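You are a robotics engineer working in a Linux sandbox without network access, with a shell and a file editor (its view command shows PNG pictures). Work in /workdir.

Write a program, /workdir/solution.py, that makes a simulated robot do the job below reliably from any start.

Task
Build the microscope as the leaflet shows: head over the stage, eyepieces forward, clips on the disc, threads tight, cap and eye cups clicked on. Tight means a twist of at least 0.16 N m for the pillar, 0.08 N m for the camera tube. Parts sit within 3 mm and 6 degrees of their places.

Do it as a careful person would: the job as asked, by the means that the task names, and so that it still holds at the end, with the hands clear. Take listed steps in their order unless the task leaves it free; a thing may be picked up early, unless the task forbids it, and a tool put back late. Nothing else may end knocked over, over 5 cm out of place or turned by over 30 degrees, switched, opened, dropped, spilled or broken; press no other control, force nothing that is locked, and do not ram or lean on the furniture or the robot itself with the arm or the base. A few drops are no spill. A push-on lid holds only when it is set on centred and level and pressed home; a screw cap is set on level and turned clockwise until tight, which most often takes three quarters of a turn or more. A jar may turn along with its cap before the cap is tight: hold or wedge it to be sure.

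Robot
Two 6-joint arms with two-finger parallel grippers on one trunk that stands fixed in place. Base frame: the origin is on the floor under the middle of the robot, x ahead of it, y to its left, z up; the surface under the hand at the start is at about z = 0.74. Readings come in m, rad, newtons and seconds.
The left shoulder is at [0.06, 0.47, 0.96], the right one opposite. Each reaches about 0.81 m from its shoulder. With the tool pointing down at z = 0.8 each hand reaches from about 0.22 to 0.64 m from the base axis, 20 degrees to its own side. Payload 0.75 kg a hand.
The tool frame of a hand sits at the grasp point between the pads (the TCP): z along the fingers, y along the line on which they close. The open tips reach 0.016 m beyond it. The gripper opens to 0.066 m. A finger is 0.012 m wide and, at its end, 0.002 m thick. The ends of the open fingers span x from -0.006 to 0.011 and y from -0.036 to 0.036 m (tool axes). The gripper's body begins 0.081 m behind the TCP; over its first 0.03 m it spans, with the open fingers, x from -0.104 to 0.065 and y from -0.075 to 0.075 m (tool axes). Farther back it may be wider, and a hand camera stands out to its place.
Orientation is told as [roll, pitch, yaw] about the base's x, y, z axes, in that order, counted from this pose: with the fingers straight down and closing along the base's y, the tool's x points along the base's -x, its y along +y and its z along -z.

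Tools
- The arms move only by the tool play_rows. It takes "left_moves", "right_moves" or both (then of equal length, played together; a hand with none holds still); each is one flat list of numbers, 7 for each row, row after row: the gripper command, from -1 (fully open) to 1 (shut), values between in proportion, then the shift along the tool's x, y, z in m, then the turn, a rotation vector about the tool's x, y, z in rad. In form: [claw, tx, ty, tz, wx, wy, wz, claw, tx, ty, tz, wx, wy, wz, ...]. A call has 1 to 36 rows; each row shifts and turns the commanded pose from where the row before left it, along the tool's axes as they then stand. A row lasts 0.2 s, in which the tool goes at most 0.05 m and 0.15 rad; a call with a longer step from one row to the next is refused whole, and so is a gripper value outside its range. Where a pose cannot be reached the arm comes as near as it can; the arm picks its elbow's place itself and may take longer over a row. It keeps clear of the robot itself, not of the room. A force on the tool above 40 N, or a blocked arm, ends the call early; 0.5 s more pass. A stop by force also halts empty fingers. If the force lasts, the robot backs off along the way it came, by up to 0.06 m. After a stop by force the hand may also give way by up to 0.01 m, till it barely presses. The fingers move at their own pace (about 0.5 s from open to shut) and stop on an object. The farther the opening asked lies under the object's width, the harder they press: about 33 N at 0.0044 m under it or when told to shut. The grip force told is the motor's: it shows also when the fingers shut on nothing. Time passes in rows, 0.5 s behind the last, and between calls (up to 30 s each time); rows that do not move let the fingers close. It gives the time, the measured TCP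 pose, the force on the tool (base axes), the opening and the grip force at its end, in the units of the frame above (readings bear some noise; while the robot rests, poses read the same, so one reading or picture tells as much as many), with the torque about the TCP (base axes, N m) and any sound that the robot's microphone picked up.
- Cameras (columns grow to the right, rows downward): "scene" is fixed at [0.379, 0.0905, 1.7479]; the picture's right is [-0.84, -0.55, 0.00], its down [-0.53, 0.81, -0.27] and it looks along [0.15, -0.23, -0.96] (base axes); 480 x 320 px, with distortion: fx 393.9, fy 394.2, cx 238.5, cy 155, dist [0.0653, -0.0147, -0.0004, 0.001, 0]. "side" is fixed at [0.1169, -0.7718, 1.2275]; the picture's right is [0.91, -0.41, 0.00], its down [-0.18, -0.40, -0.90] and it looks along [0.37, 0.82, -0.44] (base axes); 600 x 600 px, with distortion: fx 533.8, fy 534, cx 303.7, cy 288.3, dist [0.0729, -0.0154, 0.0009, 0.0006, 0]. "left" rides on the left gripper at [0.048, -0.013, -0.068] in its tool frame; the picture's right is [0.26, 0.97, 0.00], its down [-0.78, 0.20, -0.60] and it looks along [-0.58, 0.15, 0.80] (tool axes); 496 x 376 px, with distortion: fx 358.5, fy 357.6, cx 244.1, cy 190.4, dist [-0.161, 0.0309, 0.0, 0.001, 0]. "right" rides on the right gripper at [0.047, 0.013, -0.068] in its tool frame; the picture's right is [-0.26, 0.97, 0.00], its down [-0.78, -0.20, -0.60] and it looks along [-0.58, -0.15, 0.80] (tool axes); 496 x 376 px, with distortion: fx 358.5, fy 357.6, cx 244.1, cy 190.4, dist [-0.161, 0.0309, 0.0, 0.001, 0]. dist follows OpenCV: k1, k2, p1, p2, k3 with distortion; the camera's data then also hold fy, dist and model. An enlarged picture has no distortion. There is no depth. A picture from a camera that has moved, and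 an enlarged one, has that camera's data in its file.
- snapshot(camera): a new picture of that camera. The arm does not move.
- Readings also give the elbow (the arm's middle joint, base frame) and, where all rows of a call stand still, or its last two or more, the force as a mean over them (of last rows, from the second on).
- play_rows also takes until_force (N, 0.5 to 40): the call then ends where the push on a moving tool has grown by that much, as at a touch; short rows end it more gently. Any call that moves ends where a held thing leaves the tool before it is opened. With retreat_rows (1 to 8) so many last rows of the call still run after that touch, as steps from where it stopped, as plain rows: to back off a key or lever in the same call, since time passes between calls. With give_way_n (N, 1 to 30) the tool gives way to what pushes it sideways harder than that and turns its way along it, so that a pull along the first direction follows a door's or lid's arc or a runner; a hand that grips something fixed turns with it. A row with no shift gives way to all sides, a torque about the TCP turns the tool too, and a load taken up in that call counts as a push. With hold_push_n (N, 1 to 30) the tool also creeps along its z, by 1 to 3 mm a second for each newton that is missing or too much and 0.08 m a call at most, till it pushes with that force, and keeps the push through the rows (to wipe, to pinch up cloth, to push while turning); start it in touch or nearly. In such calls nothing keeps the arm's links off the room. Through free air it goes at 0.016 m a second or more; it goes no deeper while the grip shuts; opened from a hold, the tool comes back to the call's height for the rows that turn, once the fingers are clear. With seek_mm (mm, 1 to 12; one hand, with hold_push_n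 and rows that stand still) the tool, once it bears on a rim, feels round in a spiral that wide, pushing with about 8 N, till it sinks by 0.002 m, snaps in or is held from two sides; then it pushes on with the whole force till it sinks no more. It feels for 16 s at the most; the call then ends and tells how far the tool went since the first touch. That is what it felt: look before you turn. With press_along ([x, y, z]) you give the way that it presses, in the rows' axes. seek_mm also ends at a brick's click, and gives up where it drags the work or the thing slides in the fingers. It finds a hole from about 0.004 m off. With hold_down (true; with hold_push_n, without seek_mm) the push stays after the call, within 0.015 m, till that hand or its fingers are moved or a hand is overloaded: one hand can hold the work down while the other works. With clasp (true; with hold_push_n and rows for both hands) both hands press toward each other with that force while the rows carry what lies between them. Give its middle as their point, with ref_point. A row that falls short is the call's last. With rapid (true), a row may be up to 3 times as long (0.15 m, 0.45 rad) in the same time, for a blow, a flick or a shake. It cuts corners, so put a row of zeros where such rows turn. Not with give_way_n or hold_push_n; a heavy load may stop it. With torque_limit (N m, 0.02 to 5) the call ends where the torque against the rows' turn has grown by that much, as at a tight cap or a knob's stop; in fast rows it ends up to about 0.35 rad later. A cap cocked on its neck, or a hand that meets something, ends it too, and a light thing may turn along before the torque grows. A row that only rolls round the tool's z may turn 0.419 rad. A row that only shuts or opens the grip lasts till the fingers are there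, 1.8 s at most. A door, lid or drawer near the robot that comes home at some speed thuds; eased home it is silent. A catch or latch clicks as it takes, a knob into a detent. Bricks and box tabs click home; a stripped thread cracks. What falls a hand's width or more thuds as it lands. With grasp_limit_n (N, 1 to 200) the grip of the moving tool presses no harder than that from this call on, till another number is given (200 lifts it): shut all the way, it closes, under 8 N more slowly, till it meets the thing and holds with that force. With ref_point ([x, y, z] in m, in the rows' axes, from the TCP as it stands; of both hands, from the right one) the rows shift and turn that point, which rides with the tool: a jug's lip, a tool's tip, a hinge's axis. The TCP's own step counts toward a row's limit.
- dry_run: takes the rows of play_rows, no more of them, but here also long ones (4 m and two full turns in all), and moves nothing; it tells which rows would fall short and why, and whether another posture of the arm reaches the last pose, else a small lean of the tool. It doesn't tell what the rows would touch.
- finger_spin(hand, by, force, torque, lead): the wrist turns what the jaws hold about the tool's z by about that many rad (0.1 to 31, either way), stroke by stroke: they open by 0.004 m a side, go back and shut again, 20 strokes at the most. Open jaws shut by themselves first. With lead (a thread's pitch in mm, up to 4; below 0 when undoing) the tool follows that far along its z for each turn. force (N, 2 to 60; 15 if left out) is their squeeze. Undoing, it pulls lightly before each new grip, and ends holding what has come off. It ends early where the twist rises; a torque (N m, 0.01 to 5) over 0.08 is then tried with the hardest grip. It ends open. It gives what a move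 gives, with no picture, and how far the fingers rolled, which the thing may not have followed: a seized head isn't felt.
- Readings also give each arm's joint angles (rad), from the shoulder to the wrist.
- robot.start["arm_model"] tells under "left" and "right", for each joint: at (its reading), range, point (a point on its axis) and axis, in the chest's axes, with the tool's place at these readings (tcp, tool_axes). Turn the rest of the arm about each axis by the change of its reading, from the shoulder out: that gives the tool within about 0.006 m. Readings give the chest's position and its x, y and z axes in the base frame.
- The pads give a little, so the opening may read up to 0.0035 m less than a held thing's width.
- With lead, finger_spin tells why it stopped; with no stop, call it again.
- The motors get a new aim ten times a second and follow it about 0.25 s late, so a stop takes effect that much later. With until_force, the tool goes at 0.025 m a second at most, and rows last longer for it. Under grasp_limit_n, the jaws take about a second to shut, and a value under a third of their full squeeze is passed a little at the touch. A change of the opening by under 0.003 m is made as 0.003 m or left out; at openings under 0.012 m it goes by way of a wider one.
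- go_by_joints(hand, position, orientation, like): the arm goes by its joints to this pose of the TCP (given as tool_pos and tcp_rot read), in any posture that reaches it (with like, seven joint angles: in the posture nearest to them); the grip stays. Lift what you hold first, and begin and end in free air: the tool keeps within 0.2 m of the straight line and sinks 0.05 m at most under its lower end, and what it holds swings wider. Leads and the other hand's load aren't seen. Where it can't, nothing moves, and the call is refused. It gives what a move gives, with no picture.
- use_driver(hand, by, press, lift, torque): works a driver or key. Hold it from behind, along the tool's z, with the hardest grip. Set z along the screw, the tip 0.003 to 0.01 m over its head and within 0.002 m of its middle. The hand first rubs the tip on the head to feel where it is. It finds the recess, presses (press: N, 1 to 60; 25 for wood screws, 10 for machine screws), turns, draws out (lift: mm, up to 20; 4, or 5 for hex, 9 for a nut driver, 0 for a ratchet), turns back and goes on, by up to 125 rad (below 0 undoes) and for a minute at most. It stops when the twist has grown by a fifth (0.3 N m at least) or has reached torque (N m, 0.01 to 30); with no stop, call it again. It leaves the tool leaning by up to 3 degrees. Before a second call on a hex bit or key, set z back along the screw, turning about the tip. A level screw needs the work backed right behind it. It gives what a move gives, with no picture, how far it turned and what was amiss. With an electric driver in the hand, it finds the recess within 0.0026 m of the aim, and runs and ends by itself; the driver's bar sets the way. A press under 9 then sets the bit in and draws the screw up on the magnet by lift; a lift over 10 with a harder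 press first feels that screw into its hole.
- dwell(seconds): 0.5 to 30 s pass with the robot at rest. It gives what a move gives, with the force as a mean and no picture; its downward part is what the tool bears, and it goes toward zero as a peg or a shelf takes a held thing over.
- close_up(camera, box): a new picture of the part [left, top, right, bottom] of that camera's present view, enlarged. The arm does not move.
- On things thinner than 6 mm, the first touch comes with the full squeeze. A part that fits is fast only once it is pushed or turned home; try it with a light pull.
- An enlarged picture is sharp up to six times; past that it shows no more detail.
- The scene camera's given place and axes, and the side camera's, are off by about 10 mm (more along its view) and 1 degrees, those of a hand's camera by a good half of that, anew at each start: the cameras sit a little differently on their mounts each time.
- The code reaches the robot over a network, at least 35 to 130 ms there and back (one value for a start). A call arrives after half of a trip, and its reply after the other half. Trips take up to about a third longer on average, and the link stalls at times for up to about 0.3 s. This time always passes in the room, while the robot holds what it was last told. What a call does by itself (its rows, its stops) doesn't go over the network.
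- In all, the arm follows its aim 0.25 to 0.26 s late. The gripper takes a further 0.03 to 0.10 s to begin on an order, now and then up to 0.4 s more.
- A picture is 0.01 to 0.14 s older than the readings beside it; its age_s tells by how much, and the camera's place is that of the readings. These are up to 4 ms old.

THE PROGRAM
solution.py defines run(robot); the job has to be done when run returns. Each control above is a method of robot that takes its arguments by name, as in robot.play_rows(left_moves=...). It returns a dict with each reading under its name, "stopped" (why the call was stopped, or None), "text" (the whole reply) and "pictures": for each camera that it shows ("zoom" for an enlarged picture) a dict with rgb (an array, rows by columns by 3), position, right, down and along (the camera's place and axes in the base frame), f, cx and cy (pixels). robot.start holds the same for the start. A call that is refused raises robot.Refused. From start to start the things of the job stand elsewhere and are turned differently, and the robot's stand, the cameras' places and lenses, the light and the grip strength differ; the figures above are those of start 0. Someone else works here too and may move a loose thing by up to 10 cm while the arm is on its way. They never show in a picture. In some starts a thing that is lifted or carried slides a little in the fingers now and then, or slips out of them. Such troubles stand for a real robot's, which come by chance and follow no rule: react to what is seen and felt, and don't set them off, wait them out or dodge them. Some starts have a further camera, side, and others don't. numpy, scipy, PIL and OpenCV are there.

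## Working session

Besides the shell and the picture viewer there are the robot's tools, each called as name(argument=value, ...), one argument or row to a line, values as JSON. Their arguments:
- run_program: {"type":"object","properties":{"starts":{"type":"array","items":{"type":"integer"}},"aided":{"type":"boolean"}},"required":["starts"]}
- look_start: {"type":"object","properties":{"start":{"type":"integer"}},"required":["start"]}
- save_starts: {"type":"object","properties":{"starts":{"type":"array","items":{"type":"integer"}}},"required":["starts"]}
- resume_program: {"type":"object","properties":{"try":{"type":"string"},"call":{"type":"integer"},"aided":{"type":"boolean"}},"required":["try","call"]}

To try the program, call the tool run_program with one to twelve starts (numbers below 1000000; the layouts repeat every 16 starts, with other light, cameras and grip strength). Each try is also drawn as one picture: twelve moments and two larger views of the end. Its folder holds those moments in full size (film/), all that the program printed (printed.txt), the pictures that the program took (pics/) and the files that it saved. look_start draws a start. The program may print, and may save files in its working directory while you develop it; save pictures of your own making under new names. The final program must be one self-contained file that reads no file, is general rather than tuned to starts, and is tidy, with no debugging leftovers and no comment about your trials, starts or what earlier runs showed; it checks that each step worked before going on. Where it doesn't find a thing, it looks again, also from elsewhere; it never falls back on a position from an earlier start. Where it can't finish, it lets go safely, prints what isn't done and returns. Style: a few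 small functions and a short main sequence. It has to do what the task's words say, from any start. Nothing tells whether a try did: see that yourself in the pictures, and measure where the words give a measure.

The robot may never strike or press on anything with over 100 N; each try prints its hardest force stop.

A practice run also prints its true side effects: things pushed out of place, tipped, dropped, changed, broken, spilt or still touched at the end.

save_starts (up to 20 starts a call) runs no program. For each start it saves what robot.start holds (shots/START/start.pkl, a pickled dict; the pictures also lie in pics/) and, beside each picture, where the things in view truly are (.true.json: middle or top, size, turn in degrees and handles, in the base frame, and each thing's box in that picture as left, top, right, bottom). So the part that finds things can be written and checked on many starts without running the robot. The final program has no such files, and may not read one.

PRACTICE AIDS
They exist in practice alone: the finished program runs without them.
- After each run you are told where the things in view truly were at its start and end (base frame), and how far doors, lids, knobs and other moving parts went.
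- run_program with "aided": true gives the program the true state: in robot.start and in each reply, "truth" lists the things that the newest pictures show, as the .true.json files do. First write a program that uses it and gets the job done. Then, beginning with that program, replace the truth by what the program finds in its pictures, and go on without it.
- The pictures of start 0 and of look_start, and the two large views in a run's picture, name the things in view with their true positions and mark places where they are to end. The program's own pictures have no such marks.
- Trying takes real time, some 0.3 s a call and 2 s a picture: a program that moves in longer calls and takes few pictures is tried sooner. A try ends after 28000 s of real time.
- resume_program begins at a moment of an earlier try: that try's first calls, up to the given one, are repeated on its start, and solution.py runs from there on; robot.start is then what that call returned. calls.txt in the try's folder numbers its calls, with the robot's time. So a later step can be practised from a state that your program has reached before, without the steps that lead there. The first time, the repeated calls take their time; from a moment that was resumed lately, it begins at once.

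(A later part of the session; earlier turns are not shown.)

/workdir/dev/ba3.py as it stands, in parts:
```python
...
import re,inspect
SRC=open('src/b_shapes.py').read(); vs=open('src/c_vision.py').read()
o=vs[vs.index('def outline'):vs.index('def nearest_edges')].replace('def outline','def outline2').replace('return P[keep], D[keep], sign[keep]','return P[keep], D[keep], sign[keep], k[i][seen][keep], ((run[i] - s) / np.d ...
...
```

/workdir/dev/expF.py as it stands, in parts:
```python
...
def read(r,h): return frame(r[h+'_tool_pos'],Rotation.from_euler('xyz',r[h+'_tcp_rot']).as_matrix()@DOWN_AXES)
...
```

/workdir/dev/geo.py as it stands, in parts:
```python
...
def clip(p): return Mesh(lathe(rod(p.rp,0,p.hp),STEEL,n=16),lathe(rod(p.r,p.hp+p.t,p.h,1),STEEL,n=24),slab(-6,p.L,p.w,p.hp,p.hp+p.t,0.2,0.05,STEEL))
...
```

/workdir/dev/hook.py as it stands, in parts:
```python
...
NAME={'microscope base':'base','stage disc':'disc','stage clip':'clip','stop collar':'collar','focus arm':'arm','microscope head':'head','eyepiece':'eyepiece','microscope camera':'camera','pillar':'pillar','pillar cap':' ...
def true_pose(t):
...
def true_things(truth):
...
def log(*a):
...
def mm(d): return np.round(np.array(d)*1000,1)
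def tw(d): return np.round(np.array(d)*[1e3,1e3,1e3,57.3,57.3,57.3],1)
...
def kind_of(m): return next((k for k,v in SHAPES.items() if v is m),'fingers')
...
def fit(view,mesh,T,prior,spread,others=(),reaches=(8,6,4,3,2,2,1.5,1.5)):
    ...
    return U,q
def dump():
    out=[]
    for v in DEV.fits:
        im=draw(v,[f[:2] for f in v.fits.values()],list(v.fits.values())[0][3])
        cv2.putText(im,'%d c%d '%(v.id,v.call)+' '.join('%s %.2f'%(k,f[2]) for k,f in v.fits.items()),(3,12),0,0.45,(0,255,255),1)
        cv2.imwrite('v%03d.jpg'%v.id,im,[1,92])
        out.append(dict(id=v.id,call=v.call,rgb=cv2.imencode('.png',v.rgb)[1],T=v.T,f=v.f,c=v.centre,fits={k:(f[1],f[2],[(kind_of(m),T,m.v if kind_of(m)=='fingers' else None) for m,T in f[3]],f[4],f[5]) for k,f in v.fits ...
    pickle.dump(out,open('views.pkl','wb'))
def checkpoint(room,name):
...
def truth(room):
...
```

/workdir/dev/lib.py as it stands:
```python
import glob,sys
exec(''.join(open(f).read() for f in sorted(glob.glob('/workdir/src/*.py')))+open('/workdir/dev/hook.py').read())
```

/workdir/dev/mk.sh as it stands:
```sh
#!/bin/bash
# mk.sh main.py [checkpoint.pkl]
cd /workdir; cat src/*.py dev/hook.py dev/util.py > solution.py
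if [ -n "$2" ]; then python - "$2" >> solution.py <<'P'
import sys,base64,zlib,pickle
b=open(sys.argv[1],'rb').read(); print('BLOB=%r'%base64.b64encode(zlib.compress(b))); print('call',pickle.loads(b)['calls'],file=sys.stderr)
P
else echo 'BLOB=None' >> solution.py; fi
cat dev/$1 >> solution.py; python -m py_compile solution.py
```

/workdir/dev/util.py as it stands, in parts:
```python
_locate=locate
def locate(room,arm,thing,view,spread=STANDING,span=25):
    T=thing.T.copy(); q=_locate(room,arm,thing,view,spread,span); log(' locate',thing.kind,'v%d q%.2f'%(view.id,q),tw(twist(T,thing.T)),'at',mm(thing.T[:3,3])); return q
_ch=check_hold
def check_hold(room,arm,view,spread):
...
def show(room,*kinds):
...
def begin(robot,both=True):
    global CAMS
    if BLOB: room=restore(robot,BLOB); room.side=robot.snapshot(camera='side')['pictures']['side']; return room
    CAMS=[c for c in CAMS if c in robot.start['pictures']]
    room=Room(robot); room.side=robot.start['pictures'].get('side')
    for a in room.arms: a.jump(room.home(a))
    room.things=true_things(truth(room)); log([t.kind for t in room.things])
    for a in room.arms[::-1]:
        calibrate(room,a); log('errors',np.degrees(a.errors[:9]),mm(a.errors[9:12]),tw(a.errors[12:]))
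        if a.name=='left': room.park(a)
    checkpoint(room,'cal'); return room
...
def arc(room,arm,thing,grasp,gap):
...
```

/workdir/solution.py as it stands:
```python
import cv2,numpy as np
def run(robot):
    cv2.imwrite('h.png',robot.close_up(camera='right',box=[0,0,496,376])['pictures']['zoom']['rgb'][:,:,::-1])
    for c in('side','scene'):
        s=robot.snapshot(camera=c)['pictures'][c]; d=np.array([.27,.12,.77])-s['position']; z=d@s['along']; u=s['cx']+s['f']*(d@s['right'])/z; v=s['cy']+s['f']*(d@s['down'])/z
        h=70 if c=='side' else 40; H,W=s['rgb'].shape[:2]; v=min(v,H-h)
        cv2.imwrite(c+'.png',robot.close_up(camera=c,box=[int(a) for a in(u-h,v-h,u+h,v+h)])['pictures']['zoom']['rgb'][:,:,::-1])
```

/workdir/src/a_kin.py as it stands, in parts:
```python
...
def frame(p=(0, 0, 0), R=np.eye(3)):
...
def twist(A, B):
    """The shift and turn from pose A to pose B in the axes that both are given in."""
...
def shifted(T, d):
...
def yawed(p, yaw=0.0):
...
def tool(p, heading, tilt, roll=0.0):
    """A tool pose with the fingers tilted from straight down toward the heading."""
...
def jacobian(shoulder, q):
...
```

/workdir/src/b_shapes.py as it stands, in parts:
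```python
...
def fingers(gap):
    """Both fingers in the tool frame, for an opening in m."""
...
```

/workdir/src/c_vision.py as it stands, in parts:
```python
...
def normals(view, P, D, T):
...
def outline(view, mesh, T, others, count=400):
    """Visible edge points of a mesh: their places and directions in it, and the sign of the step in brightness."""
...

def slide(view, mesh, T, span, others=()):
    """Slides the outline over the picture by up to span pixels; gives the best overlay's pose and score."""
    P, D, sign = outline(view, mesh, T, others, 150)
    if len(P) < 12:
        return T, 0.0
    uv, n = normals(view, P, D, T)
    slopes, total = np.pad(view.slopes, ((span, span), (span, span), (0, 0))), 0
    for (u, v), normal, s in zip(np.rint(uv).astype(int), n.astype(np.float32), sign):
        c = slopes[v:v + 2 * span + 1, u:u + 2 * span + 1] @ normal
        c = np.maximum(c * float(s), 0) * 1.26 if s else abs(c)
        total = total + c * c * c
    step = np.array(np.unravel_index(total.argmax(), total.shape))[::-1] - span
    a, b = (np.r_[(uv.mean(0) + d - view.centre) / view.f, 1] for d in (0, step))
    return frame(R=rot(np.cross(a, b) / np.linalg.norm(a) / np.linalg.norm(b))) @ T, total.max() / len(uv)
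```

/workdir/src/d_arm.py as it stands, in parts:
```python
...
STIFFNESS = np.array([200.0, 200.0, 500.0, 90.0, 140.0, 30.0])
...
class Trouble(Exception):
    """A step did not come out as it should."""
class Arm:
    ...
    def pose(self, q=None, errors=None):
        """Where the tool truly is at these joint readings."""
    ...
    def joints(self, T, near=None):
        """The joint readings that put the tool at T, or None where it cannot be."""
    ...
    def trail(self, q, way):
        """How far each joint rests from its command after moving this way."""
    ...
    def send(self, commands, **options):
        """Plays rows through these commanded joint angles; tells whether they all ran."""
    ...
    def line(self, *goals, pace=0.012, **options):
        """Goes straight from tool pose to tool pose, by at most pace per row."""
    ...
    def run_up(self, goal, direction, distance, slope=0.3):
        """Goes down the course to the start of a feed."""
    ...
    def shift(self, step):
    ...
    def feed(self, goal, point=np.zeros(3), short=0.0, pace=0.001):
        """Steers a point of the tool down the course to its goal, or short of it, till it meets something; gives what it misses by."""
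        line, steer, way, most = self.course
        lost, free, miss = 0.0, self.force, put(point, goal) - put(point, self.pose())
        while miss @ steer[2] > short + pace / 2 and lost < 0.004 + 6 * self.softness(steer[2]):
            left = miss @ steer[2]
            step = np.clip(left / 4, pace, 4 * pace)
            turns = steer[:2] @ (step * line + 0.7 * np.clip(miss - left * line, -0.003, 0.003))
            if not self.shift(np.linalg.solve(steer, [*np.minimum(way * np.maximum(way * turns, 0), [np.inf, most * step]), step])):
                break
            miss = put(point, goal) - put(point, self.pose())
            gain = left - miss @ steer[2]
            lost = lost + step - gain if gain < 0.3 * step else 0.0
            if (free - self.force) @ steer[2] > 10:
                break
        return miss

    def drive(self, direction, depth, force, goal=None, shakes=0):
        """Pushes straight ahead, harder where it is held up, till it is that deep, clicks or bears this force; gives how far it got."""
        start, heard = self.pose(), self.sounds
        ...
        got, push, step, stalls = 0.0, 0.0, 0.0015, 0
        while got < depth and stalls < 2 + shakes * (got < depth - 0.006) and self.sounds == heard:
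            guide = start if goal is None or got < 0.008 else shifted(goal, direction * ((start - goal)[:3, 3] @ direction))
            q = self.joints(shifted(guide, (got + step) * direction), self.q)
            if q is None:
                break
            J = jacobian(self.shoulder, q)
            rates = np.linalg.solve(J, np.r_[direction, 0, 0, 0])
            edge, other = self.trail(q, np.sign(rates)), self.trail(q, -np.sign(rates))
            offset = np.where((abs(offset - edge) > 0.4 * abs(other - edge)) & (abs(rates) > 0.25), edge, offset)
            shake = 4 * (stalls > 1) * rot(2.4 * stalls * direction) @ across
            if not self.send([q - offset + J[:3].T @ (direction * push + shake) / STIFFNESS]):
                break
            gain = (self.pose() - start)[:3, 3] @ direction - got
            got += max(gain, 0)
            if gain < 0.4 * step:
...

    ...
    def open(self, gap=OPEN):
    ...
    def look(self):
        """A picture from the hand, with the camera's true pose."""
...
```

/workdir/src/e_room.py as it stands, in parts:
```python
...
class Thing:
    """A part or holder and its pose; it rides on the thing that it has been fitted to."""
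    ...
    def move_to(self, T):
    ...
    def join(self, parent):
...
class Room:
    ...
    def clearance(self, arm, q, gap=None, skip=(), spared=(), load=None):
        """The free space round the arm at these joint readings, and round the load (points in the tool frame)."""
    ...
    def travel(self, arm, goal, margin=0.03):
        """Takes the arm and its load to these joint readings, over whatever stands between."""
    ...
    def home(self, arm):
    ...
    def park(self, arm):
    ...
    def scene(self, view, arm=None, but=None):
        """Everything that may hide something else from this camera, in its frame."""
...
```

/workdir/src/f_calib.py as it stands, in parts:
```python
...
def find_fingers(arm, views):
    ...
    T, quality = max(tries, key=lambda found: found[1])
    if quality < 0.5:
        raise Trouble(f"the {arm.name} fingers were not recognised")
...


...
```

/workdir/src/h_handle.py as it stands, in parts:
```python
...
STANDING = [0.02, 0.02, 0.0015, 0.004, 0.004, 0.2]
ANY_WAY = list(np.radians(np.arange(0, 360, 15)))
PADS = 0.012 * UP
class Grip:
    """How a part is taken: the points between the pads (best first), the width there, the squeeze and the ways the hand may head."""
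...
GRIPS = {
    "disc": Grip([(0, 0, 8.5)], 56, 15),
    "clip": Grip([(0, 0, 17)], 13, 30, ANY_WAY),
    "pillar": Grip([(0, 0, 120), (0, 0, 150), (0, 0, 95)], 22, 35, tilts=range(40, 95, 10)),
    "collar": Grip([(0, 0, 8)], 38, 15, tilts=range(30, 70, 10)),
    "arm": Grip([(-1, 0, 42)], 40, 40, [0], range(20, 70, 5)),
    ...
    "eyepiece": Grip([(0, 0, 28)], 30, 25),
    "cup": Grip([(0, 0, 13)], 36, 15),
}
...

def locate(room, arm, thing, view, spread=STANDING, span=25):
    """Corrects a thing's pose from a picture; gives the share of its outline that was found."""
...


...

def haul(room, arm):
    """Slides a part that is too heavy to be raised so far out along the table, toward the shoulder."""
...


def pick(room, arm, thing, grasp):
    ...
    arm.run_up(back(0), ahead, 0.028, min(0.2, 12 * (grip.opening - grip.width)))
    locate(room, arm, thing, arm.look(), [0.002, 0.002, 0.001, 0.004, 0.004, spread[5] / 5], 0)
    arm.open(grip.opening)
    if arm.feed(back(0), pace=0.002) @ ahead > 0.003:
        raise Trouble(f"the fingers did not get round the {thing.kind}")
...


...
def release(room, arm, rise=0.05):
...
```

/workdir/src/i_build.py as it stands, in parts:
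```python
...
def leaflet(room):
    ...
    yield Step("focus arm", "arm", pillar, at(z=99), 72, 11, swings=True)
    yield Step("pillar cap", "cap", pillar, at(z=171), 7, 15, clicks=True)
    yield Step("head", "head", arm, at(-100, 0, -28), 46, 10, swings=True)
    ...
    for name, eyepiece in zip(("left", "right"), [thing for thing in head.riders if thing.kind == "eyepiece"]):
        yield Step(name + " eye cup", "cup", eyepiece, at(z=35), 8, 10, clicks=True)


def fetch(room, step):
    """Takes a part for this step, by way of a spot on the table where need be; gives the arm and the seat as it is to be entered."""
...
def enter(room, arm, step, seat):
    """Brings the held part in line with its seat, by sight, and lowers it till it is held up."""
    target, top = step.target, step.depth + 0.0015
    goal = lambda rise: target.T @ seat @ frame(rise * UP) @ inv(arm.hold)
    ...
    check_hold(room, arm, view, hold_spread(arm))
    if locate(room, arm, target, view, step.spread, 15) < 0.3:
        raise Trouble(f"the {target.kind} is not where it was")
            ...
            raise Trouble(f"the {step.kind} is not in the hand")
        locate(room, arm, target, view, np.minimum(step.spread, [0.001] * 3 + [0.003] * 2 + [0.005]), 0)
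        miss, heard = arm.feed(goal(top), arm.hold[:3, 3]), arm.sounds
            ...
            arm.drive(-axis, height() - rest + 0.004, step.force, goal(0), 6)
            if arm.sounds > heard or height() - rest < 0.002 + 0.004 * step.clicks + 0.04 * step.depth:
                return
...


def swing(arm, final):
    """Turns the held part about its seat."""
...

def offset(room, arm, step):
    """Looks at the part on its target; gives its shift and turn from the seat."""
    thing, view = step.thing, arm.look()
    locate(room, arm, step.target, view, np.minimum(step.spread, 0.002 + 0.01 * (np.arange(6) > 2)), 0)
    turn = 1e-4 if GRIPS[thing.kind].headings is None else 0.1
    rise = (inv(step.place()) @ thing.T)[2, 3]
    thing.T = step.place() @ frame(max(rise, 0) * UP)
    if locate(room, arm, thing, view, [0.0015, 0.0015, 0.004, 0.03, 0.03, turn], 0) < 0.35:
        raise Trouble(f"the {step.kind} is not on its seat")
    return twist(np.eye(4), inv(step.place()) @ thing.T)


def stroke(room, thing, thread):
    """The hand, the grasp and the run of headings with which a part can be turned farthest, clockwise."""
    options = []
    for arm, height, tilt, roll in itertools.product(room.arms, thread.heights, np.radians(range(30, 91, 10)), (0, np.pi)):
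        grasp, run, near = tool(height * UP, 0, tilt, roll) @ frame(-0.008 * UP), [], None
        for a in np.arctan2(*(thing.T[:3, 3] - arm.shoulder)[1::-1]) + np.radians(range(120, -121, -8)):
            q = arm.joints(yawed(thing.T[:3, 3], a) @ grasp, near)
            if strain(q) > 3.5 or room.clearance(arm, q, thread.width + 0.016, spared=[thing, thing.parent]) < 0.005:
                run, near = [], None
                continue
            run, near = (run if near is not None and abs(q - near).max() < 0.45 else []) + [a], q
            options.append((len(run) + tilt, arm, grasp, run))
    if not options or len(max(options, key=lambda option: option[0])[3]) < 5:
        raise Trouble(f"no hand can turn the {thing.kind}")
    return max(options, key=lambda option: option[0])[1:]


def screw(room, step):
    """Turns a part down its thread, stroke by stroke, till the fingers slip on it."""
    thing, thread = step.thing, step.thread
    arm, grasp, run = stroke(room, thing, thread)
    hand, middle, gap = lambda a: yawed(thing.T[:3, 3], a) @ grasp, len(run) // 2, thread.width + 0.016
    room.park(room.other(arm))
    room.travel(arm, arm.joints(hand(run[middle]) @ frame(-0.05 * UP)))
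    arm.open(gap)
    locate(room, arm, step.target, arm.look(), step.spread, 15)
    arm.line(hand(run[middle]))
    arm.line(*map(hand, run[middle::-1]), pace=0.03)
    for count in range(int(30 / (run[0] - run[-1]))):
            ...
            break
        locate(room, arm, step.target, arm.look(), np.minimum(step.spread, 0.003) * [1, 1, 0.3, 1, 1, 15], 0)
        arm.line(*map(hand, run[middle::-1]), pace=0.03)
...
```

```bash
cd /workdir && python - <<'E'
def sub(p,a,b):
    s=open(p).read(); assert s.count(a)==1,(p,a,s.count(a)); open(p,'w').write(s.replace(a,b))
def between(p,a,b,new):
    s=open(p).read(); i=s.index(a); j=s.index(b,i) if b else len(s); open(p,'w').write(s[:i]+new+s[j:])
sub('src/f_calib.py','if quality < 0.5:','if quality < 0.4:')
between('src/c_vision.py','def slide(',None,'''def slide(view, mesh, T, span, others=(), give=None):
    """Slides the outline over the picture by up to span pixels; gives the best overlay's pose and score.

    The camera is taken to have turned; with give, the thing to have shifted, by so much more easily along each of its axes."""
    P, D, sign = outline(view, mesh, T, others, 150)
    if len(P) < 12:
        return T, 0.0
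    uv, n = normals(view, P, D, T)
    slopes, total = np.pad(view.slopes, ((span, span), (span, span), (0, 0))), 0
    for (u, v), normal, s in zip(np.rint(uv).astype(int), n.astype(np.float32), sign):
        c = slopes[v:v + 2 * span + 1, u:u + 2 * span + 1] @ normal
        c = np.maximum(c * float(s), 0) * 1.26 if s else abs(c)
        total = total + c * c * c
    step = np.array(np.unravel_index(total.argmax(), total.shape))[::-1] - span
    a = put(P, T).mean(0)
    b = np.r_[a[:2] / a[2] + step / view.f, 1]
    if give is None:
        return frame(R=rot(np.cross(a, b) / np.linalg.norm(a) / np.linalg.norm(b))) @ T, total.max() / len(uv)
    across = np.c_[np.eye(2), -b[:2]]
    return T @ frame(np.linalg.pinv(across @ (T[:3, :3] * give)) @ across @ -a * give), total.max() / len(uv)


def search(view, mesh, starts, spread, others, span):
    """The best of the fits that begin at these poses or up to span (m) beside them; the first pose is the likeliest."""
    found, give = [], np.array(spread[:3]) + 0.15 * max(spread[:3])
    for start in starts:
        pixels = int(np.clip(view.f * span / np.linalg.norm(put(mesh.middle, start)), 4, 60))
        for T in (start, slide(view, mesh, start, pixels, others, give)[0]):
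            T, quality = fit(view, mesh, T, start, spread, others, (6, 5, 4, 3, 2, 2, 1.5, 1.5))
            found.append((quality - 0.04 * (start is not starts[0]) - 2 * np.linalg.norm((T - start)[:3, 3]), T, quality))
    return max(found, key=lambda option: option[0])[1:]
''')
between('src/h_handle.py','def locate(','def haul(','''def locate(room, arm, thing, view, spread=STANDING, span=0.012, guesses=()):
    """Corrects a thing's pose from a picture; gives the share of its outline that was found."""
    starts = [inv(view.T) @ T for T in (thing.T, *guesses)]
    T, quality = search(view, thing.mesh, starts, spread, room.scene(view, arm, thing), span)
    if quality > 0.3:
        thing.move_to(view.T @ T)
    return quality


def check_hold(room, arm, view, spread):
    """Corrects the held part's pose in the hand from a picture, also where it has slid or swivelled between the pads."""
    mesh, camera, down = arm.held.mesh, inv(arm.mount), -UP @ arm.pose()[:3, :3] * [1, 0, 1]
    others, prior = [(fingers(arm.gap), camera)], camera @ arm.hold
    T, quality = search(view, mesh, [prior], spread, others, 0.002)
    if quality < 0.8:
        starts = [camera @ frame(PADS + sunk * down, rot([0, a, 0])) @ frame(-PADS) @ arm.hold
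                  for sunk in (0, 0.006, 0.012, 0.02) for a in (0, -0.09, 0.09)]
        slid = search(view, mesh, starts, [0.003] * 3 + [0.05, 0.05, 5 * spread[5]], others, 0.005)
        if slid[1] > quality + 0.08:
            T, quality = slid
    if quality > 0.3:
        arm.hold = arm.mount @ T
    return quality


''')
sub('src/h_handle.py','0.004, 0.004, spread[5] / 5], 0)','0.004, 0.004, spread[5] / 5], 0.002)')
sub('src/h_handle.py','@ ahead > 0.003:','@ ahead > 0.006:')
sub('src/d_arm.py','''            if (free - self.force) @ steer[2] > 10:
                break
        return miss''','''            if (free - self.force) @ steer[2] > 10:
                break
        if lost > 0.002 and not self.reply["stopped"]:
            self.shift(-lost * line)
        return miss''')
between('src/d_arm.py','            guide = start if goal','            gain = (self.pose() - start)','''            guide = start if goal is None or got < 0.008 else shifted(goal, direction * ((start - goal)[:3, 3] @ direction))
            shake = min(0.002, 0.0005 * stalls) * (stalls > 1) * rot(2.4 * stalls * direction) @ across
            q = self.joints(shifted(guide, (got + step) * direction + shake), self.q)
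            if q is None:
                break
            J = jacobian(self.shoulder, q)
            rates = np.linalg.solve(J, np.r_[direction + shake / 0.001, 0, 0, 0])
            edge, other = self.trail(q, np.sign(rates)), self.trail(q, -np.sign(rates))
            offset = np.where((abs(offset - edge) > 0.4 * abs(other - edge)) & (abs(rates) > 0.25), edge, offset)
            if not self.send([q - offset + J[:3].T @ direction * push / STIFFNESS]):
                break
''')
sub('src/i_build.py','target, top = step.target, step.depth + 0.0015','target, top = step.target, step.depth')
sub('src/i_build.py','view, step.spread, 15) < 0.3','view, step.spread, 0.008) < 0.3')
sub('src/i_build.py','[0.003] * 2 + [0.005]), 0)','[0.003] * 2 + [0.005]), 0.002)')
sub('src/i_build.py','arm.look(), step.spread, 15)','arm.look(), step.spread, 0.008)')
sub('src/i_build.py','[1, 1, 0.3, 1, 1, 15], 0)','[1, 1, 0.3, 1, 1, 15], 0.004)')
between('src/i_build.py','def offset(','def stroke(','''def offset(room, arm, step):
    """Looks at the part on its target; gives its shift and turn from the seat."""
    thing, view = step.thing, arm.look()
    locate(room, arm, step.target, view, np.minimum(step.spread, 0.002 + 0.01 * (np.arange(6) > 2)), 0.004)
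    turn = 1e-4 if GRIPS[thing.kind].headings is None else 0.1
    left = np.clip((inv(step.place()) @ thing.T)[2, 3], 0, step.depth)
    thing.T = step.place() @ frame(left * UP)
    guesses = [step.place() @ frame(rise * UP) for rise in np.linspace(0, step.depth, 4)]
    if locate(room, arm, thing, view, [0.0015, 0.0015, 0.003, 0.03, 0.03, turn], 0.004, guesses) < 0.3:
        raise Trouble(f"the {step.kind} is not on its seat")
    return twist(np.eye(4), inv(step.place()) @ thing.T)


def press(room, step):
    """Pushes a part home with the shut fingertips."""
    thing, options = step.thing, []
    top = thing.mesh.v[:, 2].max() * UP
    for arm, tilt, heading, roll in itertools.product(room.arms, np.radians(range(0, 60, 10)), ANY_WAY, (0, np.pi)):
        touch = tool(top, heading, tilt, roll) @ frame([0.005 * np.cos(roll) * (tilt > 0), 0, -0.016])
        postures = [arm.joints(thing.T @ frame(rise * UP) @ touch) for rise in (-0.008, 0.04)]
        if max(map(strain, postures)) < 5:
            options.append((max(map(strain, postures)) + tilt ** 2, arm, touch, postures))
    for _, arm, touch, postures in sorted(options, key=lambda option: option[0]):
        if min(room.clearance(arm, q, 0, [thing, step.target]) for q in postures) > 0.006:
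            break
    else:
        raise Trouble(f"no hand can press the {thing.kind}")
    room.park(room.other(arm))
    arm.open(0.002)
    room.travel(arm, postures[1], 0.02)
    locate(room, arm, thing, arm.look(), [0.003] * 3 + [0.01, 0.01, 1e-4], 0.008)
    axis = thing.T[:3, 2]
    arm.run_up(thing.T @ touch, -axis, 0.012)
    arm.feed(thing.T @ touch, 0.016 * UP, 0.001)
    arm.drive(-axis, 0.016, 30)
    arm.line(shifted(arm.pose(), 0.03 * axis), pace=0.008)
    arm.open()
    arm.line(arm.pose() @ frame(-0.02 * UP))
    return arm


''')
sub('src/i_build.py','at(z=171), 7, 15, clicks=True','at(z=171), 7, 11, clicks=True')
sub('src/i_build.py','at(z=35), 8, 10, clicks=True','at(z=35), 8, 25, clicks=True')
sub('src/i_build.py','< 0.002 + 0.004 * step.clicks + 0.04 * step.depth','< 0.002 + 0.003 * step.clicks + 0.04 * step.depth')
sub('src/h_handle.py','"cup": Grip([(0, 0, 13)], 36, 15)','"cup": Grip([(0, 0, 13)], 36, 30)')
sub('dev/hook.py','''def locate(room,arm,thing,view,spread=STANDING,span=25):
    T=thing.T.copy(); q=_locate(room,arm,thing,view,spread,span);''','''def locate(room,arm,thing,view,*a):
    T=thing.T.copy(); q=_locate(room,arm,thing,view,*a);''')
s=open('dev/hook.py').read()
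s=s.replace('def dump():\n    out=[]','''_search=search
def search(view,mesh,starts,spread,others,span):
    old=getattr(view,'best',{}).get(kind_of(mesh)); T,q=_search(view,mesh,starts,spread,others,span)
    new=(mesh,T,q,others,starts[0],spread); view.best=getattr(view,'best',{})
    view.fits[kind_of(mesh)]=view.best[kind_of(mesh)]=new if old is None or q>old[2]+.08 else old
    return T,q
def dump():
    out=[]''')
open('dev/hook.py','w').write(s)
E
cat > dev/m9.py <<'E'
def refind(room,thing):
    c=[true_pose(t)[1] for t in truth(room) if NAME[t['name']]==thing.kind]
    if c: thing.T=min(c,key=lambda T:np.linalg.norm((T-thing.T)[:3,3]))
def check(room,arm,step):
    try: log('OFFSET',tw(offset(room,arm,step)))
    except Trouble as e: log('TROUBLE',e); step.thing.T=step.place()
    show(room,step.kind,step.target.kind,*['arm','head']*(step.kind in('camera','eyepiece','cup')))
def place(room,step):
    log('==== STEP',step.name)
    step.thing=next(t for t in room.all(step.kind) if t.parent is None)
    for k in range(3):
        try:
            heard=sum(a.sounds for a in room.arms); arm,seat=fetch(room,step); enter(room,arm,step,seat); break
        except Trouble as e:
            log('TROUBLE',e)
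            for x in room.arms:
                if x.held:
                    if 'left the tool' not in (x.reply['stopped'] or ''): raise
                    x.held=None
                if abs(x.q-room.home(x)).max()>.1: x.open(); x.line(x.pose()@frame(-.04*UP))
            for x in room.arms: room.park(x)
            refind(room,step.thing)
    else: raise Trouble('gave up')
    if step.swings: swing(arm,step.place())
    release(room,arm); step.thing.join(step.target); check(room,arm,step); checkpoint(room,step.name.replace(' ','_'))
    if step.kind=='cap' and heard==sum(a.sounds for a in room.arms):
        check(room,press(room,step),step); checkpoint(room,'cap_pressed')
    if step.thread:
        try: arm=screw(room,step)
        except Trouble as e: log('TROUBLE',e)
        show(room,step.kind,step.target.kind,'arm'); checkpoint(room,step.kind+'_screwed')
def main(robot):
    room=begin(robot)
    for step in leaflet(room):
        if sum(t.kind==step.kind for t in step.target.riders)<1+step.name.startswith('right') or step.kind=='cup' and not step.target.riders: place(room,step)
E
python - <<'E'
s=open('/workdir/dev/hook.py').read()
s=s.replace("room.things=true_things(truth(room)); log([t.kind for t in room.things])","""room.things=true_things(truth(room)); log([t.kind for t in room.things])
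    if not room.all('rest'):
        e=sorted(room.all('eyepiece')+room.all('clip'),key=lambda t:t.T[1,3]); d=(e[-1].T-e[0].T)[:3,3]; T=yawed((*e[0].T[:2,3],.74),np.arctan2(-d[0],d[1]))@frame((0,.079,0)); room.things.append(Thing('rest',T))
    room.left_edge=max(.18,room.one('head').T[1,3]+.055); room.right_edge=min(t.T[1,3] for t in room.things)""")
open('/workdir/dev/hook.py','w').write(s)
E
bash dev/mk.sh m9.py
```

```text
Traceback (most recent call last):
  File "<stdin>", line 136, in <module>
  File "<stdin>", line 2, in sub
AssertionError: ('dev/hook.py', 'def locate(room,arm,thing,view,spread=STANDING,span=25):\n    T=thing.T.copy(); q=_locate(room,arm,thing,view,spread,span);', 0)
```

run_program(
  starts=[0,5,13],
  aided=true,
)

```text
start 0: the program crashed; ended at 170 s after 95 calls; force stops 0; side effects: none; picture: runs/036_start0/film.png
truly, at the start (base frame, m): microscope base middle [0.542, -0.057, 0.759], turned -98.0 degrees; stage disc middle [0.267, 0.121, 0.744], turned -103.0 degrees; stage clip middle [0.347, -0.005, 0.759], turned 173.0 degrees; stage clip middle [0.342, -0.051, 0.759], turned 173.0 degrees; stop collar middle [0.233, -0.045, 0.747], turned -81.0 degrees; focus arm middle [0.561, -0.221, 0.766], turned -92.0 degrees; microscope head middle [0.575, 0.101, 0.8], turned -93.0 degrees; eyepiece middle [0.351, -0.11, 0.765], turned -97.0 degrees; eyepiece middle [0.343, -0.17, 0.765], turned -97.0 degrees; microscope camera middle [0.72, -0.243, 0.767], turned -67.0 degrees; pillar middle [0.717, 0.069, 0.837], turned -96.0 degrees; pillar cap middle [0.266, 0.01, 0.748], turned -94.0 degrees; eye cup middle [0.237, -0.198, 0.748], turned -116.0 degrees; eye cup middle [0.309, -0.253, 0.748], turned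 -84.0 degrees; camera tube middle [0.416, -0.245, 0.762], turned -88.0 degrees; eyepiece rest middle [0.353, -0.091, 0.748], turned -97.0 degrees
truly, at the end (base frame, m): microscope base middle [0.542, -0.057, 0.759], turned -98.0 degrees; stage disc middle [0.515, -0.053, 0.766], turned -142.0 degrees; stage clip middle [0.347, -0.005, 0.759], turned 173.0 degrees; stage clip middle [0.342, -0.051, 0.759], turned 173.0 degrees; stop collar middle [0.233, -0.045, 0.747], turned -81.0 degrees; focus arm middle [0.561, -0.221, 0.766], turned -92.0 degrees; microscope head middle [0.575, 0.101, 0.8], turned -93.0 degrees; eyepiece middle [0.351, -0.11, 0.765], turned -97.0 degrees; eyepiece middle [0.343, -0.17, 0.765], turned -97.0 degrees; microscope camera middle [0.72, -0.243, 0.767], turned -67.0 degrees; pillar middle [0.717, 0.069, 0.837], turned -96.0 degrees; pillar cap middle [0.266, 0.01, 0.748], turned -94.0 degrees; eye cup middle [0.237, -0.198, 0.748], turned -116.0 degrees; eye cup middle [0.309, -0.253, 0.748], turned -84.0 degrees; camera tube middle [0.416, -0.245, 0.762], turned -88.0 degrees; eyepiece rest middle [0.353, -0.091, 0.748], turned -97.0 degrees
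Traceback (most recent call last):
  File "solution.py", line 1358, in run
    try: main(robot)
         ~~~~^^^^^^^
  File "solution.py", line 1461, in main
    if sum(t.kind==step.kind for t in step.target.riders)<1+step.name.startswith('right') or step.kind=='cup' and not step.target.riders: place(room,step)
                                                                                                                                          ~~~~~^^^^^^^^^^^
  File "solution.py", line 1451, in place
    release(room,arm); step.thing.join(step.target); check(room,arm,step); checkpoint(room,step.name.replace(' ','_'))
                                                     ~~~~~^^^^^^^^^^^^^^^
  File "solution.py", line 1431, in check
    try: log('OFFSET',tw(offset(room,arm,step)))
                         ~~~~~~^^^^^^^^^^^^^^^
  File "solution.py", line 1197, in offset
    if locate(room, arm, thing, view, [0.0015, 0.0015, 0.003, 0.03, 0.03, turn], 0.004, guesses) < 0.3:
       ~~~~~~^^^^^^^^^^^^^^^^^^^^^^^^^^^^^^^^^^^^^^^^^^^^^^^^^^^^^^^^^^^^^^^^^^^^^^^^^^^^^^^^^^^
TypeError: locate() takes from 4 to 6 positional arguments but 7 were given

start 5: the program crashed; ended at 176 s after 85 calls; force stops 0; side effects: none; picture: runs/036_start5/film.png
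truly, at the start (base frame, m): microscope base middle [0.553, -0.079, 0.759], turned -89.0 degrees; stage disc middle [0.267, 0.085, 0.744], turned -102.0 degrees; stage clip middle [0.327, 0.028, 0.759], turned -175.0 degrees; stage clip middle [0.332, -0.017, 0.759], turned -175.0 degrees; stop collar middle [0.236, -0.045, 0.747], turned -109.0 degrees; focus arm middle [0.562, -0.223, 0.766], turned -100.0 degrees; microscope head middle [0.459, 0.081, 0.8], turned -72.0 degrees; eyepiece middle [0.353, -0.074, 0.765], turned -85.0 degrees; eyepiece middle [0.358, -0.134, 0.765], turned -85.0 degrees; microscope camera middle [0.686, -0.232, 0.767], turned -87.0 degrees; pillar middle [0.659, 0.053, 0.837], turned -90.0 degrees; pillar cap middle [0.261, -0.137, 0.748], turned -79.0 degrees; eye cup middle [0.228, -0.203, 0.748], turned -93.0 degrees; eye cup middle [0.293, -0.22, 0.748], turned -70.0 degrees; camera tube middle [0.402, -0.25, 0.762], turned -75.0 degrees; eyepiece rest middle [0.351, -0.054, 0.748], turned -85.0 degrees
truly, at the end (base frame, m): microscope base middle [0.553, -0.079, 0.759], turned -89.0 degrees; stage disc middle [0.525, -0.079, 0.766], turned -149.0 degrees; stage clip middle [0.327, 0.028, 0.759], turned -175.0 degrees; stage clip middle [0.332, -0.017, 0.759], turned -175.0 degrees; stop collar middle [0.236, -0.045, 0.747], turned -109.0 degrees; focus arm middle [0.504, -0.222, 0.766], turned -101.0 degrees; microscope head middle [0.459, 0.081, 0.8], turned -72.0 degrees; eyepiece middle [0.353, -0.074, 0.765], turned -85.0 degrees; eyepiece middle [0.358, -0.134, 0.765], turned -85.0 degrees; microscope camera middle [0.686, -0.232, 0.767], turned -87.0 degrees; pillar middle [0.659, 0.053, 0.837], turned -90.0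 degrees; pillar cap middle [0.261, -0.137, 0.748], turned -79.0 degrees; eye cup middle [0.228, -0.203, 0.748], turned -93.0 degrees; eye cup middle [0.293, -0.22, 0.748], turned -70.0 degrees; camera tube middle [0.402, -0.25, 0.762], turned -75.0 degrees; eyepiece rest middle [0.351, -0.054, 0.748], turned -85.0 degrees
Traceback (most recent call last):
  File "solution.py", line 1358, in run
    try: main(robot)
         ~~~~^^^^^^^
  File "solution.py", line 1461, in main
    if sum(t.kind==step.kind for t in step.target.riders)<1+step.name.startswith('right') or step.kind=='cup' and not step.target.riders: place(room,step)
                                                                                                                                          ~~~~~^^^^^^^^^^^
  File "solution.py", line 1451, in place
    release(room,arm); step.thing.join(step.target); check(room,arm,step); checkpoint(room,step.name.replace(' ','_'))
                                                     ~~~~~^^^^^^^^^^^^^^^
  File "solution.py", line 1431, in check
    try: log('OFFSET',tw(offset(room,arm,step)))
                         ~~~~~~^^^^^^^^^^^^^^^
  File "solution.py", line 1197, in offset
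    if locate(room, arm, thing, view, [0.0015, 0.0015, 0.003, 0.03, 0.03, turn], 0.004, guesses) < 0.3:
       ~~~~~~^^^^^^^^^^^^^^^^^^^^^^^^^^^^^^^^^^^^^^^^^^^^^^^^^^^^^^^^^^^^^^^^^^^^^^^^^^^^^^^^^^^
TypeError: locate() takes from 4 to 6 positional arguments but 7 were given

start 13: the program crashed; ended at 182 s after 98 calls; force stops 0; side effects: none; picture: runs/036_start13/film.png
truly, at the start (base frame, m): microscope base middle [0.514, -0.059, 0.759], turned -91.0 degrees; stage disc middle [0.239, 0.054, 0.744], turned -94.0 degrees; stage clip middle [0.333, 0.083, 0.759], turned 175.0 degrees; stage clip middle [0.329, 0.037, 0.759], turned 175.0 degrees; stop collar middle [0.261, -0.069, 0.747], turned -98.0 degrees; focus arm middle [0.522, -0.216, 0.766], turned -75.0 degrees; microscope head middle [0.501, 0.11, 0.8], turned -92.0 degrees; eyepiece middle [0.339, -0.022, 0.765], turned -95.0 degrees; eyepiece middle [0.334, -0.082, 0.765], turned -95.0 degrees; microscope camera middle [0.664, -0.142, 0.767], turned -91.0 degrees; pillar middle [0.631, 0.097, 0.837], turned -104.0 degrees; pillar cap middle [0.248, -0.126, 0.748], turned -68.0 degrees; eye cup middle [0.255, -0.213, 0.748], turned -103.0 degrees; eye cup middle [0.378, -0.261, 0.748], turned -85.0 degrees; camera tube middle [0.351, -0.167, 0.762], turned -75.0 degrees; eyepiece rest middle [0.341, -0.002, 0.748], turned -95.0 degrees
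truly, at the end (base frame, m): microscope base middle [0.514, -0.059, 0.759], turned -91.0 degrees; stage disc middle [0.486, -0.059, 0.766], turned -166.0 degrees; stage clip middle [0.333, 0.083, 0.759], turned 175.0 degrees; stage clip middle [0.329, 0.037, 0.759], turned 175.0 degrees; stop collar middle [0.261, -0.069, 0.747], turned -98.0 degrees; focus arm middle [0.522, -0.216, 0.766], turned -75.0 degrees; microscope head middle [0.501, 0.11, 0.8], turned -92.0 degrees; eyepiece middle [0.339, -0.022, 0.765], turned -95.0 degrees; eyepiece middle [0.334, -0.082, 0.765], turned -95.0 degrees; microscope camera middle [0.664, -0.142, 0.767], turned -91.0 degrees; pillar middle [0.631, 0.097, 0.837], turned -104.0 degrees; pillar cap middle [0.248, -0.126, 0.748], turned -68.0 degrees; eye cup middle [0.255, -0.213, 0.748], turned -103.0 degrees; eye cup middle [0.378, -0.261, 0.748], turned -85.0 degrees; camera tube middle [0.351, -0.167, 0.762], turned -75.0 degrees; eyepiece rest middle [0.341, -0.002, 0.748], turned -95.0 degrees
Traceback (most recent call last):
  File "solution.py", line 1358, in run
    try: main(robot)
         ~~~~^^^^^^^
  File "solution.py", line 1461, in main
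    if sum(t.kind==step.kind for t in step.target.riders)<1+step.name.startswith('right') or step.kind=='cup' and not step.target.riders: place(room,step)
                                                                                                                                          ~~~~~^^^^^^^^^^^
  File "solution.py", line 1451, in place
    release(room,arm); step.thing.join(step.target); check(room,arm,step); checkpoint(room,step.name.replace(' ','_'))
                                                     ~~~~~^^^^^^^^^^^^^^^
  File "solution.py", line 1431, in check
    try: log('OFFSET',tw(offset(room,arm,step)))
                         ~~~~~~^^^^^^^^^^^^^^^
  File "solution.py", line 1197, in offset
    if locate(room, arm, thing, view, [0.0015, 0.0015, 0.003, 0.03, 0.03, turn], 0.004, guesses) < 0.3:
       ~~~~~~^^^^^^^^^^^^^^^^^^^^^^^^^^^^^^^^^^^^^^^^^^^^^^^^^^^^^^^^^^^^^^^^^^^^^^^^^^^^^^^^^^^
TypeError: locate() takes from 4 to 6 positional arguments but 7 were given
```

```bash
cd /workdir && python - <<'E'
s=open('dev/hook.py').read()
i=s.index('def locate(room,arm,thing,view,spread=STANDING,span=25)'); j=s.index('_ch=check_hold')
s=s[:i]+'''def locate(room,arm,thing,view,*a):
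    T=thing.T.copy(); q=_locate(room,arm,thing,view,*a); log(' locate',thing.kind,'v%d q%.2f'%(view.id,q),tw(twist(T,thing.T)),'at',mm(thing.T[:3,3])); return q
'''+s[j:]
s=s.replace('def dump():\n    out=[]','''_search=search
def search(view,mesh,starts,spread,others,span):
    old=getattr(view,'best',{}).get(kind_of(mesh)); T,q=_search(view,mesh,starts,spread,others,span)
    new=(mesh,T,q,others,starts[0],spread); view.best=getattr(view,'best',{})
    view.fits[kind_of(mesh)]=view.best[kind_of(mesh)]=new if old is None or q>old[2]+.08 else old
    return T,q
def dump():
    out=[]''')
s=s.replace('''    try: main(robot)
    finally: dump()''','''    try: main(robot)
    except Exception as e:
        import traceback; log('CRASH',traceback.format_exc()); print('CRASH',repr(e))
    finally: dump()''')
open('dev/hook.py','w').write(s)
E
grep -n "rest" dev/hook.py | cut -c1-120; grep -c "_search" dev/hook.py; bash dev/mk.sh m9.py
```

```text
6:NAME={'microscope base':'base','stage disc':'disc','stage clip':'clip','stop collar':'collar','focus arm':'arm','micro
63:def restore(robot,blob):
0Traceback (most recent call last):
  File "<stdin>", line 2, in <module>
ValueError: substring not found
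```

```bash
cd /workdir && wc -l dev/hook.py dev/util.py; grep -n "^def \|^Arm\.\|^_" dev/hook.py | tail -8; echo; grep -n "^def \|^Arm\.\|^_" dev/util.py
```

```text
  93 dev/hook.py
  58 dev/util.py
 151 total
50:def dump():
58:def checkpoint(room,name):
63:def restore(robot,blob):
73:def truth(room):
82:def run(robot):
86:_plan=plan
87:def way_text(way,*Ts):
90:def plan(room,thing,goal):

1:_locate=locate
2:def locate(room,arm,thing,view,spread=STANDING,span=25):
4:_ch=check_hold
5:def check_hold(room,arm,view,spread):
7:_feed=Arm.feed
8:def feed(s,goal,*a,**k):
10:Arm.feed=feed
11:_drive=Arm.drive
12:def drive(s,direction,depth,force,*a,**k):
14:Arm.drive=drive
15:def show(room,*kinds):
19:def peek(room,p,tag,half=60):
24:def begin(robot,both=True):
35:def M(x=0,y=0,z=0,yaw=0): return yawed(np.array([x,y,z])/1000,np.radians(yaw))
36:def arc(room,arm,thing,grasp,gap):
48:_ru=Arm.run_up
49:def run_up(s,goal,direction,distance,*a):
51:Arm.run_up=run_up
53:_play=Arm.play
54:def play(s,rows,**o):
56:Arm.play=play
57:_dump=dump
58:def dump(): _dump(); pickle.dump(TRACE,open('trace.pkl','wb'))
```

```bash
cd /workdir && cat > dev/ed.py <<'E'
def sub(p,a,b):
    s=open(p).read(); assert s.count(a)==1,(p,a,s.count(a)); open(p,'w').write(s.replace(a,b))
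def between(p,a,b,new):
    s=open(p).read(); i=s.index(a); j=s.index(b,i) if b else len(s); open(p,'w').write(s[:i]+new+s[j:])
E
python - <<'E'
from dev.ed import *
between('dev/util.py','def locate(','_ch=check_hold','''def locate(room,arm,thing,view,*a):
    T=thing.T.copy(); q=_locate(room,arm,thing,view,*a); log(' locate',thing.kind,'v%d q%.2f'%(view.id,q),tw(twist(T,thing.T)),'at',mm(thing.T[:3,3])); return q
''')
between('dev/util.py','def arc(','_ru=Arm','')
sub('dev/hook.py','def dump():\n    out=[]','''_search=search
def search(view,mesh,starts,spread,others,span):
    old=getattr(view,'best',{}).get(kind_of(mesh)); T,q=_search(view,mesh,starts,spread,others,span)
    new=(mesh,T,q,others,starts[0],spread); view.best=getattr(view,'best',{})
    view.fits[kind_of(mesh)]=view.best[kind_of(mesh)]=new if old is None or q>old[2]+.08 else old
    return T,q
def dump():
    out=[]''')
sub('dev/hook.py','''    try: main(robot)
    finally: dump()''','''    try: main(robot)
    except Exception as e:
        import traceback; log('CRASH',traceback.format_exc()); print('CRASH',repr(e))
    finally: dump()''')
sub('dev/util.py',"room.things=true_things(truth(room)); log([t.kind for t in room.things])","""room.things=true_things(truth(room)); log([t.kind for t in room.things])
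    if not room.all('rest'):
        e=sorted(room.all('eyepiece')+room.all('clip'),key=lambda t:t.T[1,3]); d=(e[-1].T-e[0].T)[:3,3]; T=yawed((*e[0].T[:2,3],.74),np.arctan2(-d[0],d[1]))@frame((0,.079,0)); room.things.append(Thing('rest',T))
    room.left_edge=max(.18,room.one('head').T[1,3]+.055); room.right_edge=min(t.T[1,3] for t in room.things)""")
E
bash dev/mk.sh m9.py && echo ok
```

```text
ok
```

run_program(
  starts=[0,5,13],
  aided=true,
)

```text
start 0: the program ran to its end; ended at 289 s after 193 calls; force stops 0; side effects: scope clip is still touched; picture: runs/037_start0/film.png
truly, at the start (base frame, m): microscope base middle [0.542, -0.057, 0.759], turned -98.0 degrees; stage disc middle [0.267, 0.121, 0.744], turned -103.0 degrees; stage clip middle [0.347, -0.005, 0.759], turned 173.0 degrees; stage clip middle [0.342, -0.051, 0.759], turned 173.0 degrees; stop collar middle [0.233, -0.045, 0.747], turned -81.0 degrees; focus arm middle [0.561, -0.221, 0.766], turned -92.0 degrees; microscope head middle [0.575, 0.101, 0.8], turned -93.0 degrees; eyepiece middle [0.351, -0.11, 0.765], turned -97.0 degrees; eyepiece middle [0.343, -0.17, 0.765], turned -97.0 degrees; microscope camera middle [0.72, -0.243, 0.767], turned -67.0 degrees; pillar middle [0.717, 0.069, 0.837], turned -96.0 degrees; pillar cap middle [0.266, 0.01, 0.748], turned -94.0 degrees; eye cup middle [0.237, -0.198, 0.748], turned -116.0 degrees; eye cup middle [0.309, -0.253, 0.748], turned -84.0 degrees; camera tube middle [0.416, -0.245, 0.762], turned -88.0 degrees; eyepiece rest middle [0.353, -0.091, 0.748], turned -97.0 degrees
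truly, at the end (base frame, m): microscope base middle [0.542, -0.057, 0.759], turned -98.0 degrees; stage disc middle [0.514, -0.053, 0.766], turned -143.0 degrees; stage clip middle [0.52, -0.014, 0.774], turned -99.0 degrees; stage clip middle [0.34, -0.05, 0.788], turned 173.0 degrees; stop collar middle [0.233, -0.045, 0.747], turned -81.0 degrees; focus arm middle [0.561, -0.221, 0.766], turned -92.0 degrees; microscope head middle [0.575, 0.101, 0.8], turned -93.0 degrees; eyepiece middle [0.35, -0.11, 0.765], turned -96.0 degrees; eyepiece middle [0.343, -0.17, 0.765], turned -96.0 degrees; microscope camera middle [0.72, -0.243, 0.767], turned -67.0 degrees; pillar middle [0.717, 0.069, 0.837], turned -96.0 degrees; pillar cap middle [0.266, 0.01, 0.748], turned -94.0 degrees; eye cup middle [0.237, -0.198, 0.748], turned -116.0 degrees; eye cup middle [0.309, -0.253, 0.748], turned -84.0 degrees; camera tube middle [0.416, -0.245, 0.762], turned -88.0 degrees; eyepiece rest middle [0.352, -0.09, 0.748], turned -96.0 degrees
CRASH Trouble("a place is out of the left arm's reach")

start 5: the program ran to its end; ended at 370 s after 229 calls; force stops 0; side effects: scope pillar is still touched; picture: runs/037_start5/film.png
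truly, at the start (base frame, m): microscope base middle [0.553, -0.079, 0.759], turned -89.0 degrees; stage disc middle [0.267, 0.085, 0.744], turned -102.0 degrees; stage clip middle [0.327, 0.028, 0.759], turned -175.0 degrees; stage clip middle [0.332, -0.017, 0.759], turned -175.0 degrees; stop collar middle [0.236, -0.045, 0.747], turned -109.0 degrees; focus arm middle [0.562, -0.223, 0.766], turned -100.0 degrees; microscope head middle [0.459, 0.081, 0.8], turned -72.0 degrees; eyepiece middle [0.353, -0.074, 0.765], turned -85.0 degrees; eyepiece middle [0.358, -0.134, 0.765], turned -85.0 degrees; microscope camera middle [0.686, -0.232, 0.767], turned -87.0 degrees; pillar middle [0.659, 0.053, 0.837], turned -90.0 degrees; pillar cap middle [0.261, -0.137, 0.748], turned -79.0 degrees; eye cup middle [0.228, -0.203, 0.748], turned -93.0 degrees; eye cup middle [0.293, -0.22, 0.748], turned -70.0 degrees; camera tube middle [0.402, -0.25, 0.762], turned -75.0 degrees; eyepiece rest middle [0.351, -0.054, 0.748], turned -85.0 degrees
truly, at the end (base frame, m): microscope base middle [0.553, -0.079, 0.759], turned -89.0 degrees; stage disc middle [0.525, -0.079, 0.766], turned -148.0 degrees; stage clip middle [0.524, -0.039, 0.774], turned -90.0 degrees; stage clip middle [0.526, -0.119, 0.774], turned 91.0 degrees; stop collar middle [0.236, -0.045, 0.747], turned -109.0 degrees; focus arm middle [0.562, -0.223, 0.766], turned -100.0 degrees; microscope head middle [0.459, 0.081, 0.8], turned -72.0 degrees; eyepiece middle [0.352, -0.074, 0.765], turned -84.0 degrees; eyepiece middle [0.358, -0.134, 0.765], turned -84.0 degrees; microscope camera middle [0.686, -0.232, 0.767], turned -87.0 degrees; pillar middle [0.659, 0.051, 0.867], turned -90.0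 degrees; pillar cap middle [0.261, -0.137, 0.748], turned -79.0 degrees; eye cup middle [0.228, -0.203, 0.748], turned -93.0 degrees; eye cup middle [0.293, -0.22, 0.748], turned -70.0 degrees; camera tube middle [0.402, -0.25, 0.762], turned -75.0 degrees; pillar rest middle [0.66, 0.052, 0.75], turned -90.0 degrees
CRASH Trouble("a place is out of the left arm's reach")

start 13: the program ran to its end; ended at 1064 s after 802 calls; force stops 0; side effects: scope head is still touched; scope head does not stay where it was left; picture: runs/037_start13/film.png
truly, at the start (base frame, m): microscope base middle [0.514, -0.059, 0.759], turned -91.0 degrees; stage disc middle [0.239, 0.054, 0.744], turned -94.0 degrees; stage clip middle [0.333, 0.083, 0.759], turned 175.0 degrees; stage clip middle [0.329, 0.037, 0.759], turned 175.0 degrees; stop collar middle [0.261, -0.069, 0.747], turned -98.0 degrees; focus arm middle [0.522, -0.216, 0.766], turned -75.0 degrees; microscope head middle [0.501, 0.11, 0.8], turned -92.0 degrees; eyepiece middle [0.339, -0.022, 0.765], turned -95.0 degrees; eyepiece middle [0.334, -0.082, 0.765], turned -95.0 degrees; microscope camera middle [0.664, -0.142, 0.767], turned -91.0 degrees; pillar middle [0.631, 0.097, 0.837], turned -104.0 degrees; pillar cap middle [0.248, -0.126, 0.748], turned -68.0 degrees; eye cup middle [0.255, -0.213, 0.748], turned -103.0 degrees; eye cup middle [0.378, -0.261, 0.748], turned -85.0 degrees; camera tube middle [0.351, -0.167, 0.762], turned -75.0 degrees; eyepiece rest middle [0.341, -0.002, 0.748], turned -95.0 degrees
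truly, at the end (base frame, m): microscope base middle [0.501, -0.067, 0.759], turned -96.0 degrees; stage disc middle [0.473, -0.064, 0.766], turned -172.0 degrees; stage clip middle [0.477, -0.024, 0.774], turned -96.0 degrees; stage clip middle [0.469, -0.104, 0.774], turned 86.0 degrees; stop collar middle [0.573, -0.074, 0.859], turned 128.0 degrees; focus arm middle [0.517, -0.067, 0.891], turned -97.0 degrees; microscope head middle [0.257, 0.052, 0.839], turned -88.0 degrees; eyepiece middle [0.34, -0.021, 0.765], turned -95.0 degrees; eyepiece middle [0.334, -0.08, 0.765], turned -95.0 degrees; microscope camera middle [0.664, -0.142, 0.767], turned -91.0 degrees; pillar middle [0.573, -0.074, 0.856], turned -110.0 degrees; pillar cap middle [0.573, -0.074, 0.946], turned 143.0 degrees; eye cup middle [0.255, -0.213, 0.748], turned -103.0 degrees; eye cup middle [0.378, -0.261, 0.748], turned -85.0 degrees; camera tube middle [0.351, -0.167, 0.762], turned -75.0 degrees; eyepiece rest middle [0.342, 0.0, 0.748], turned -95.0 degrees
CRASH Trouble('the right arm was stopped on its way')
```

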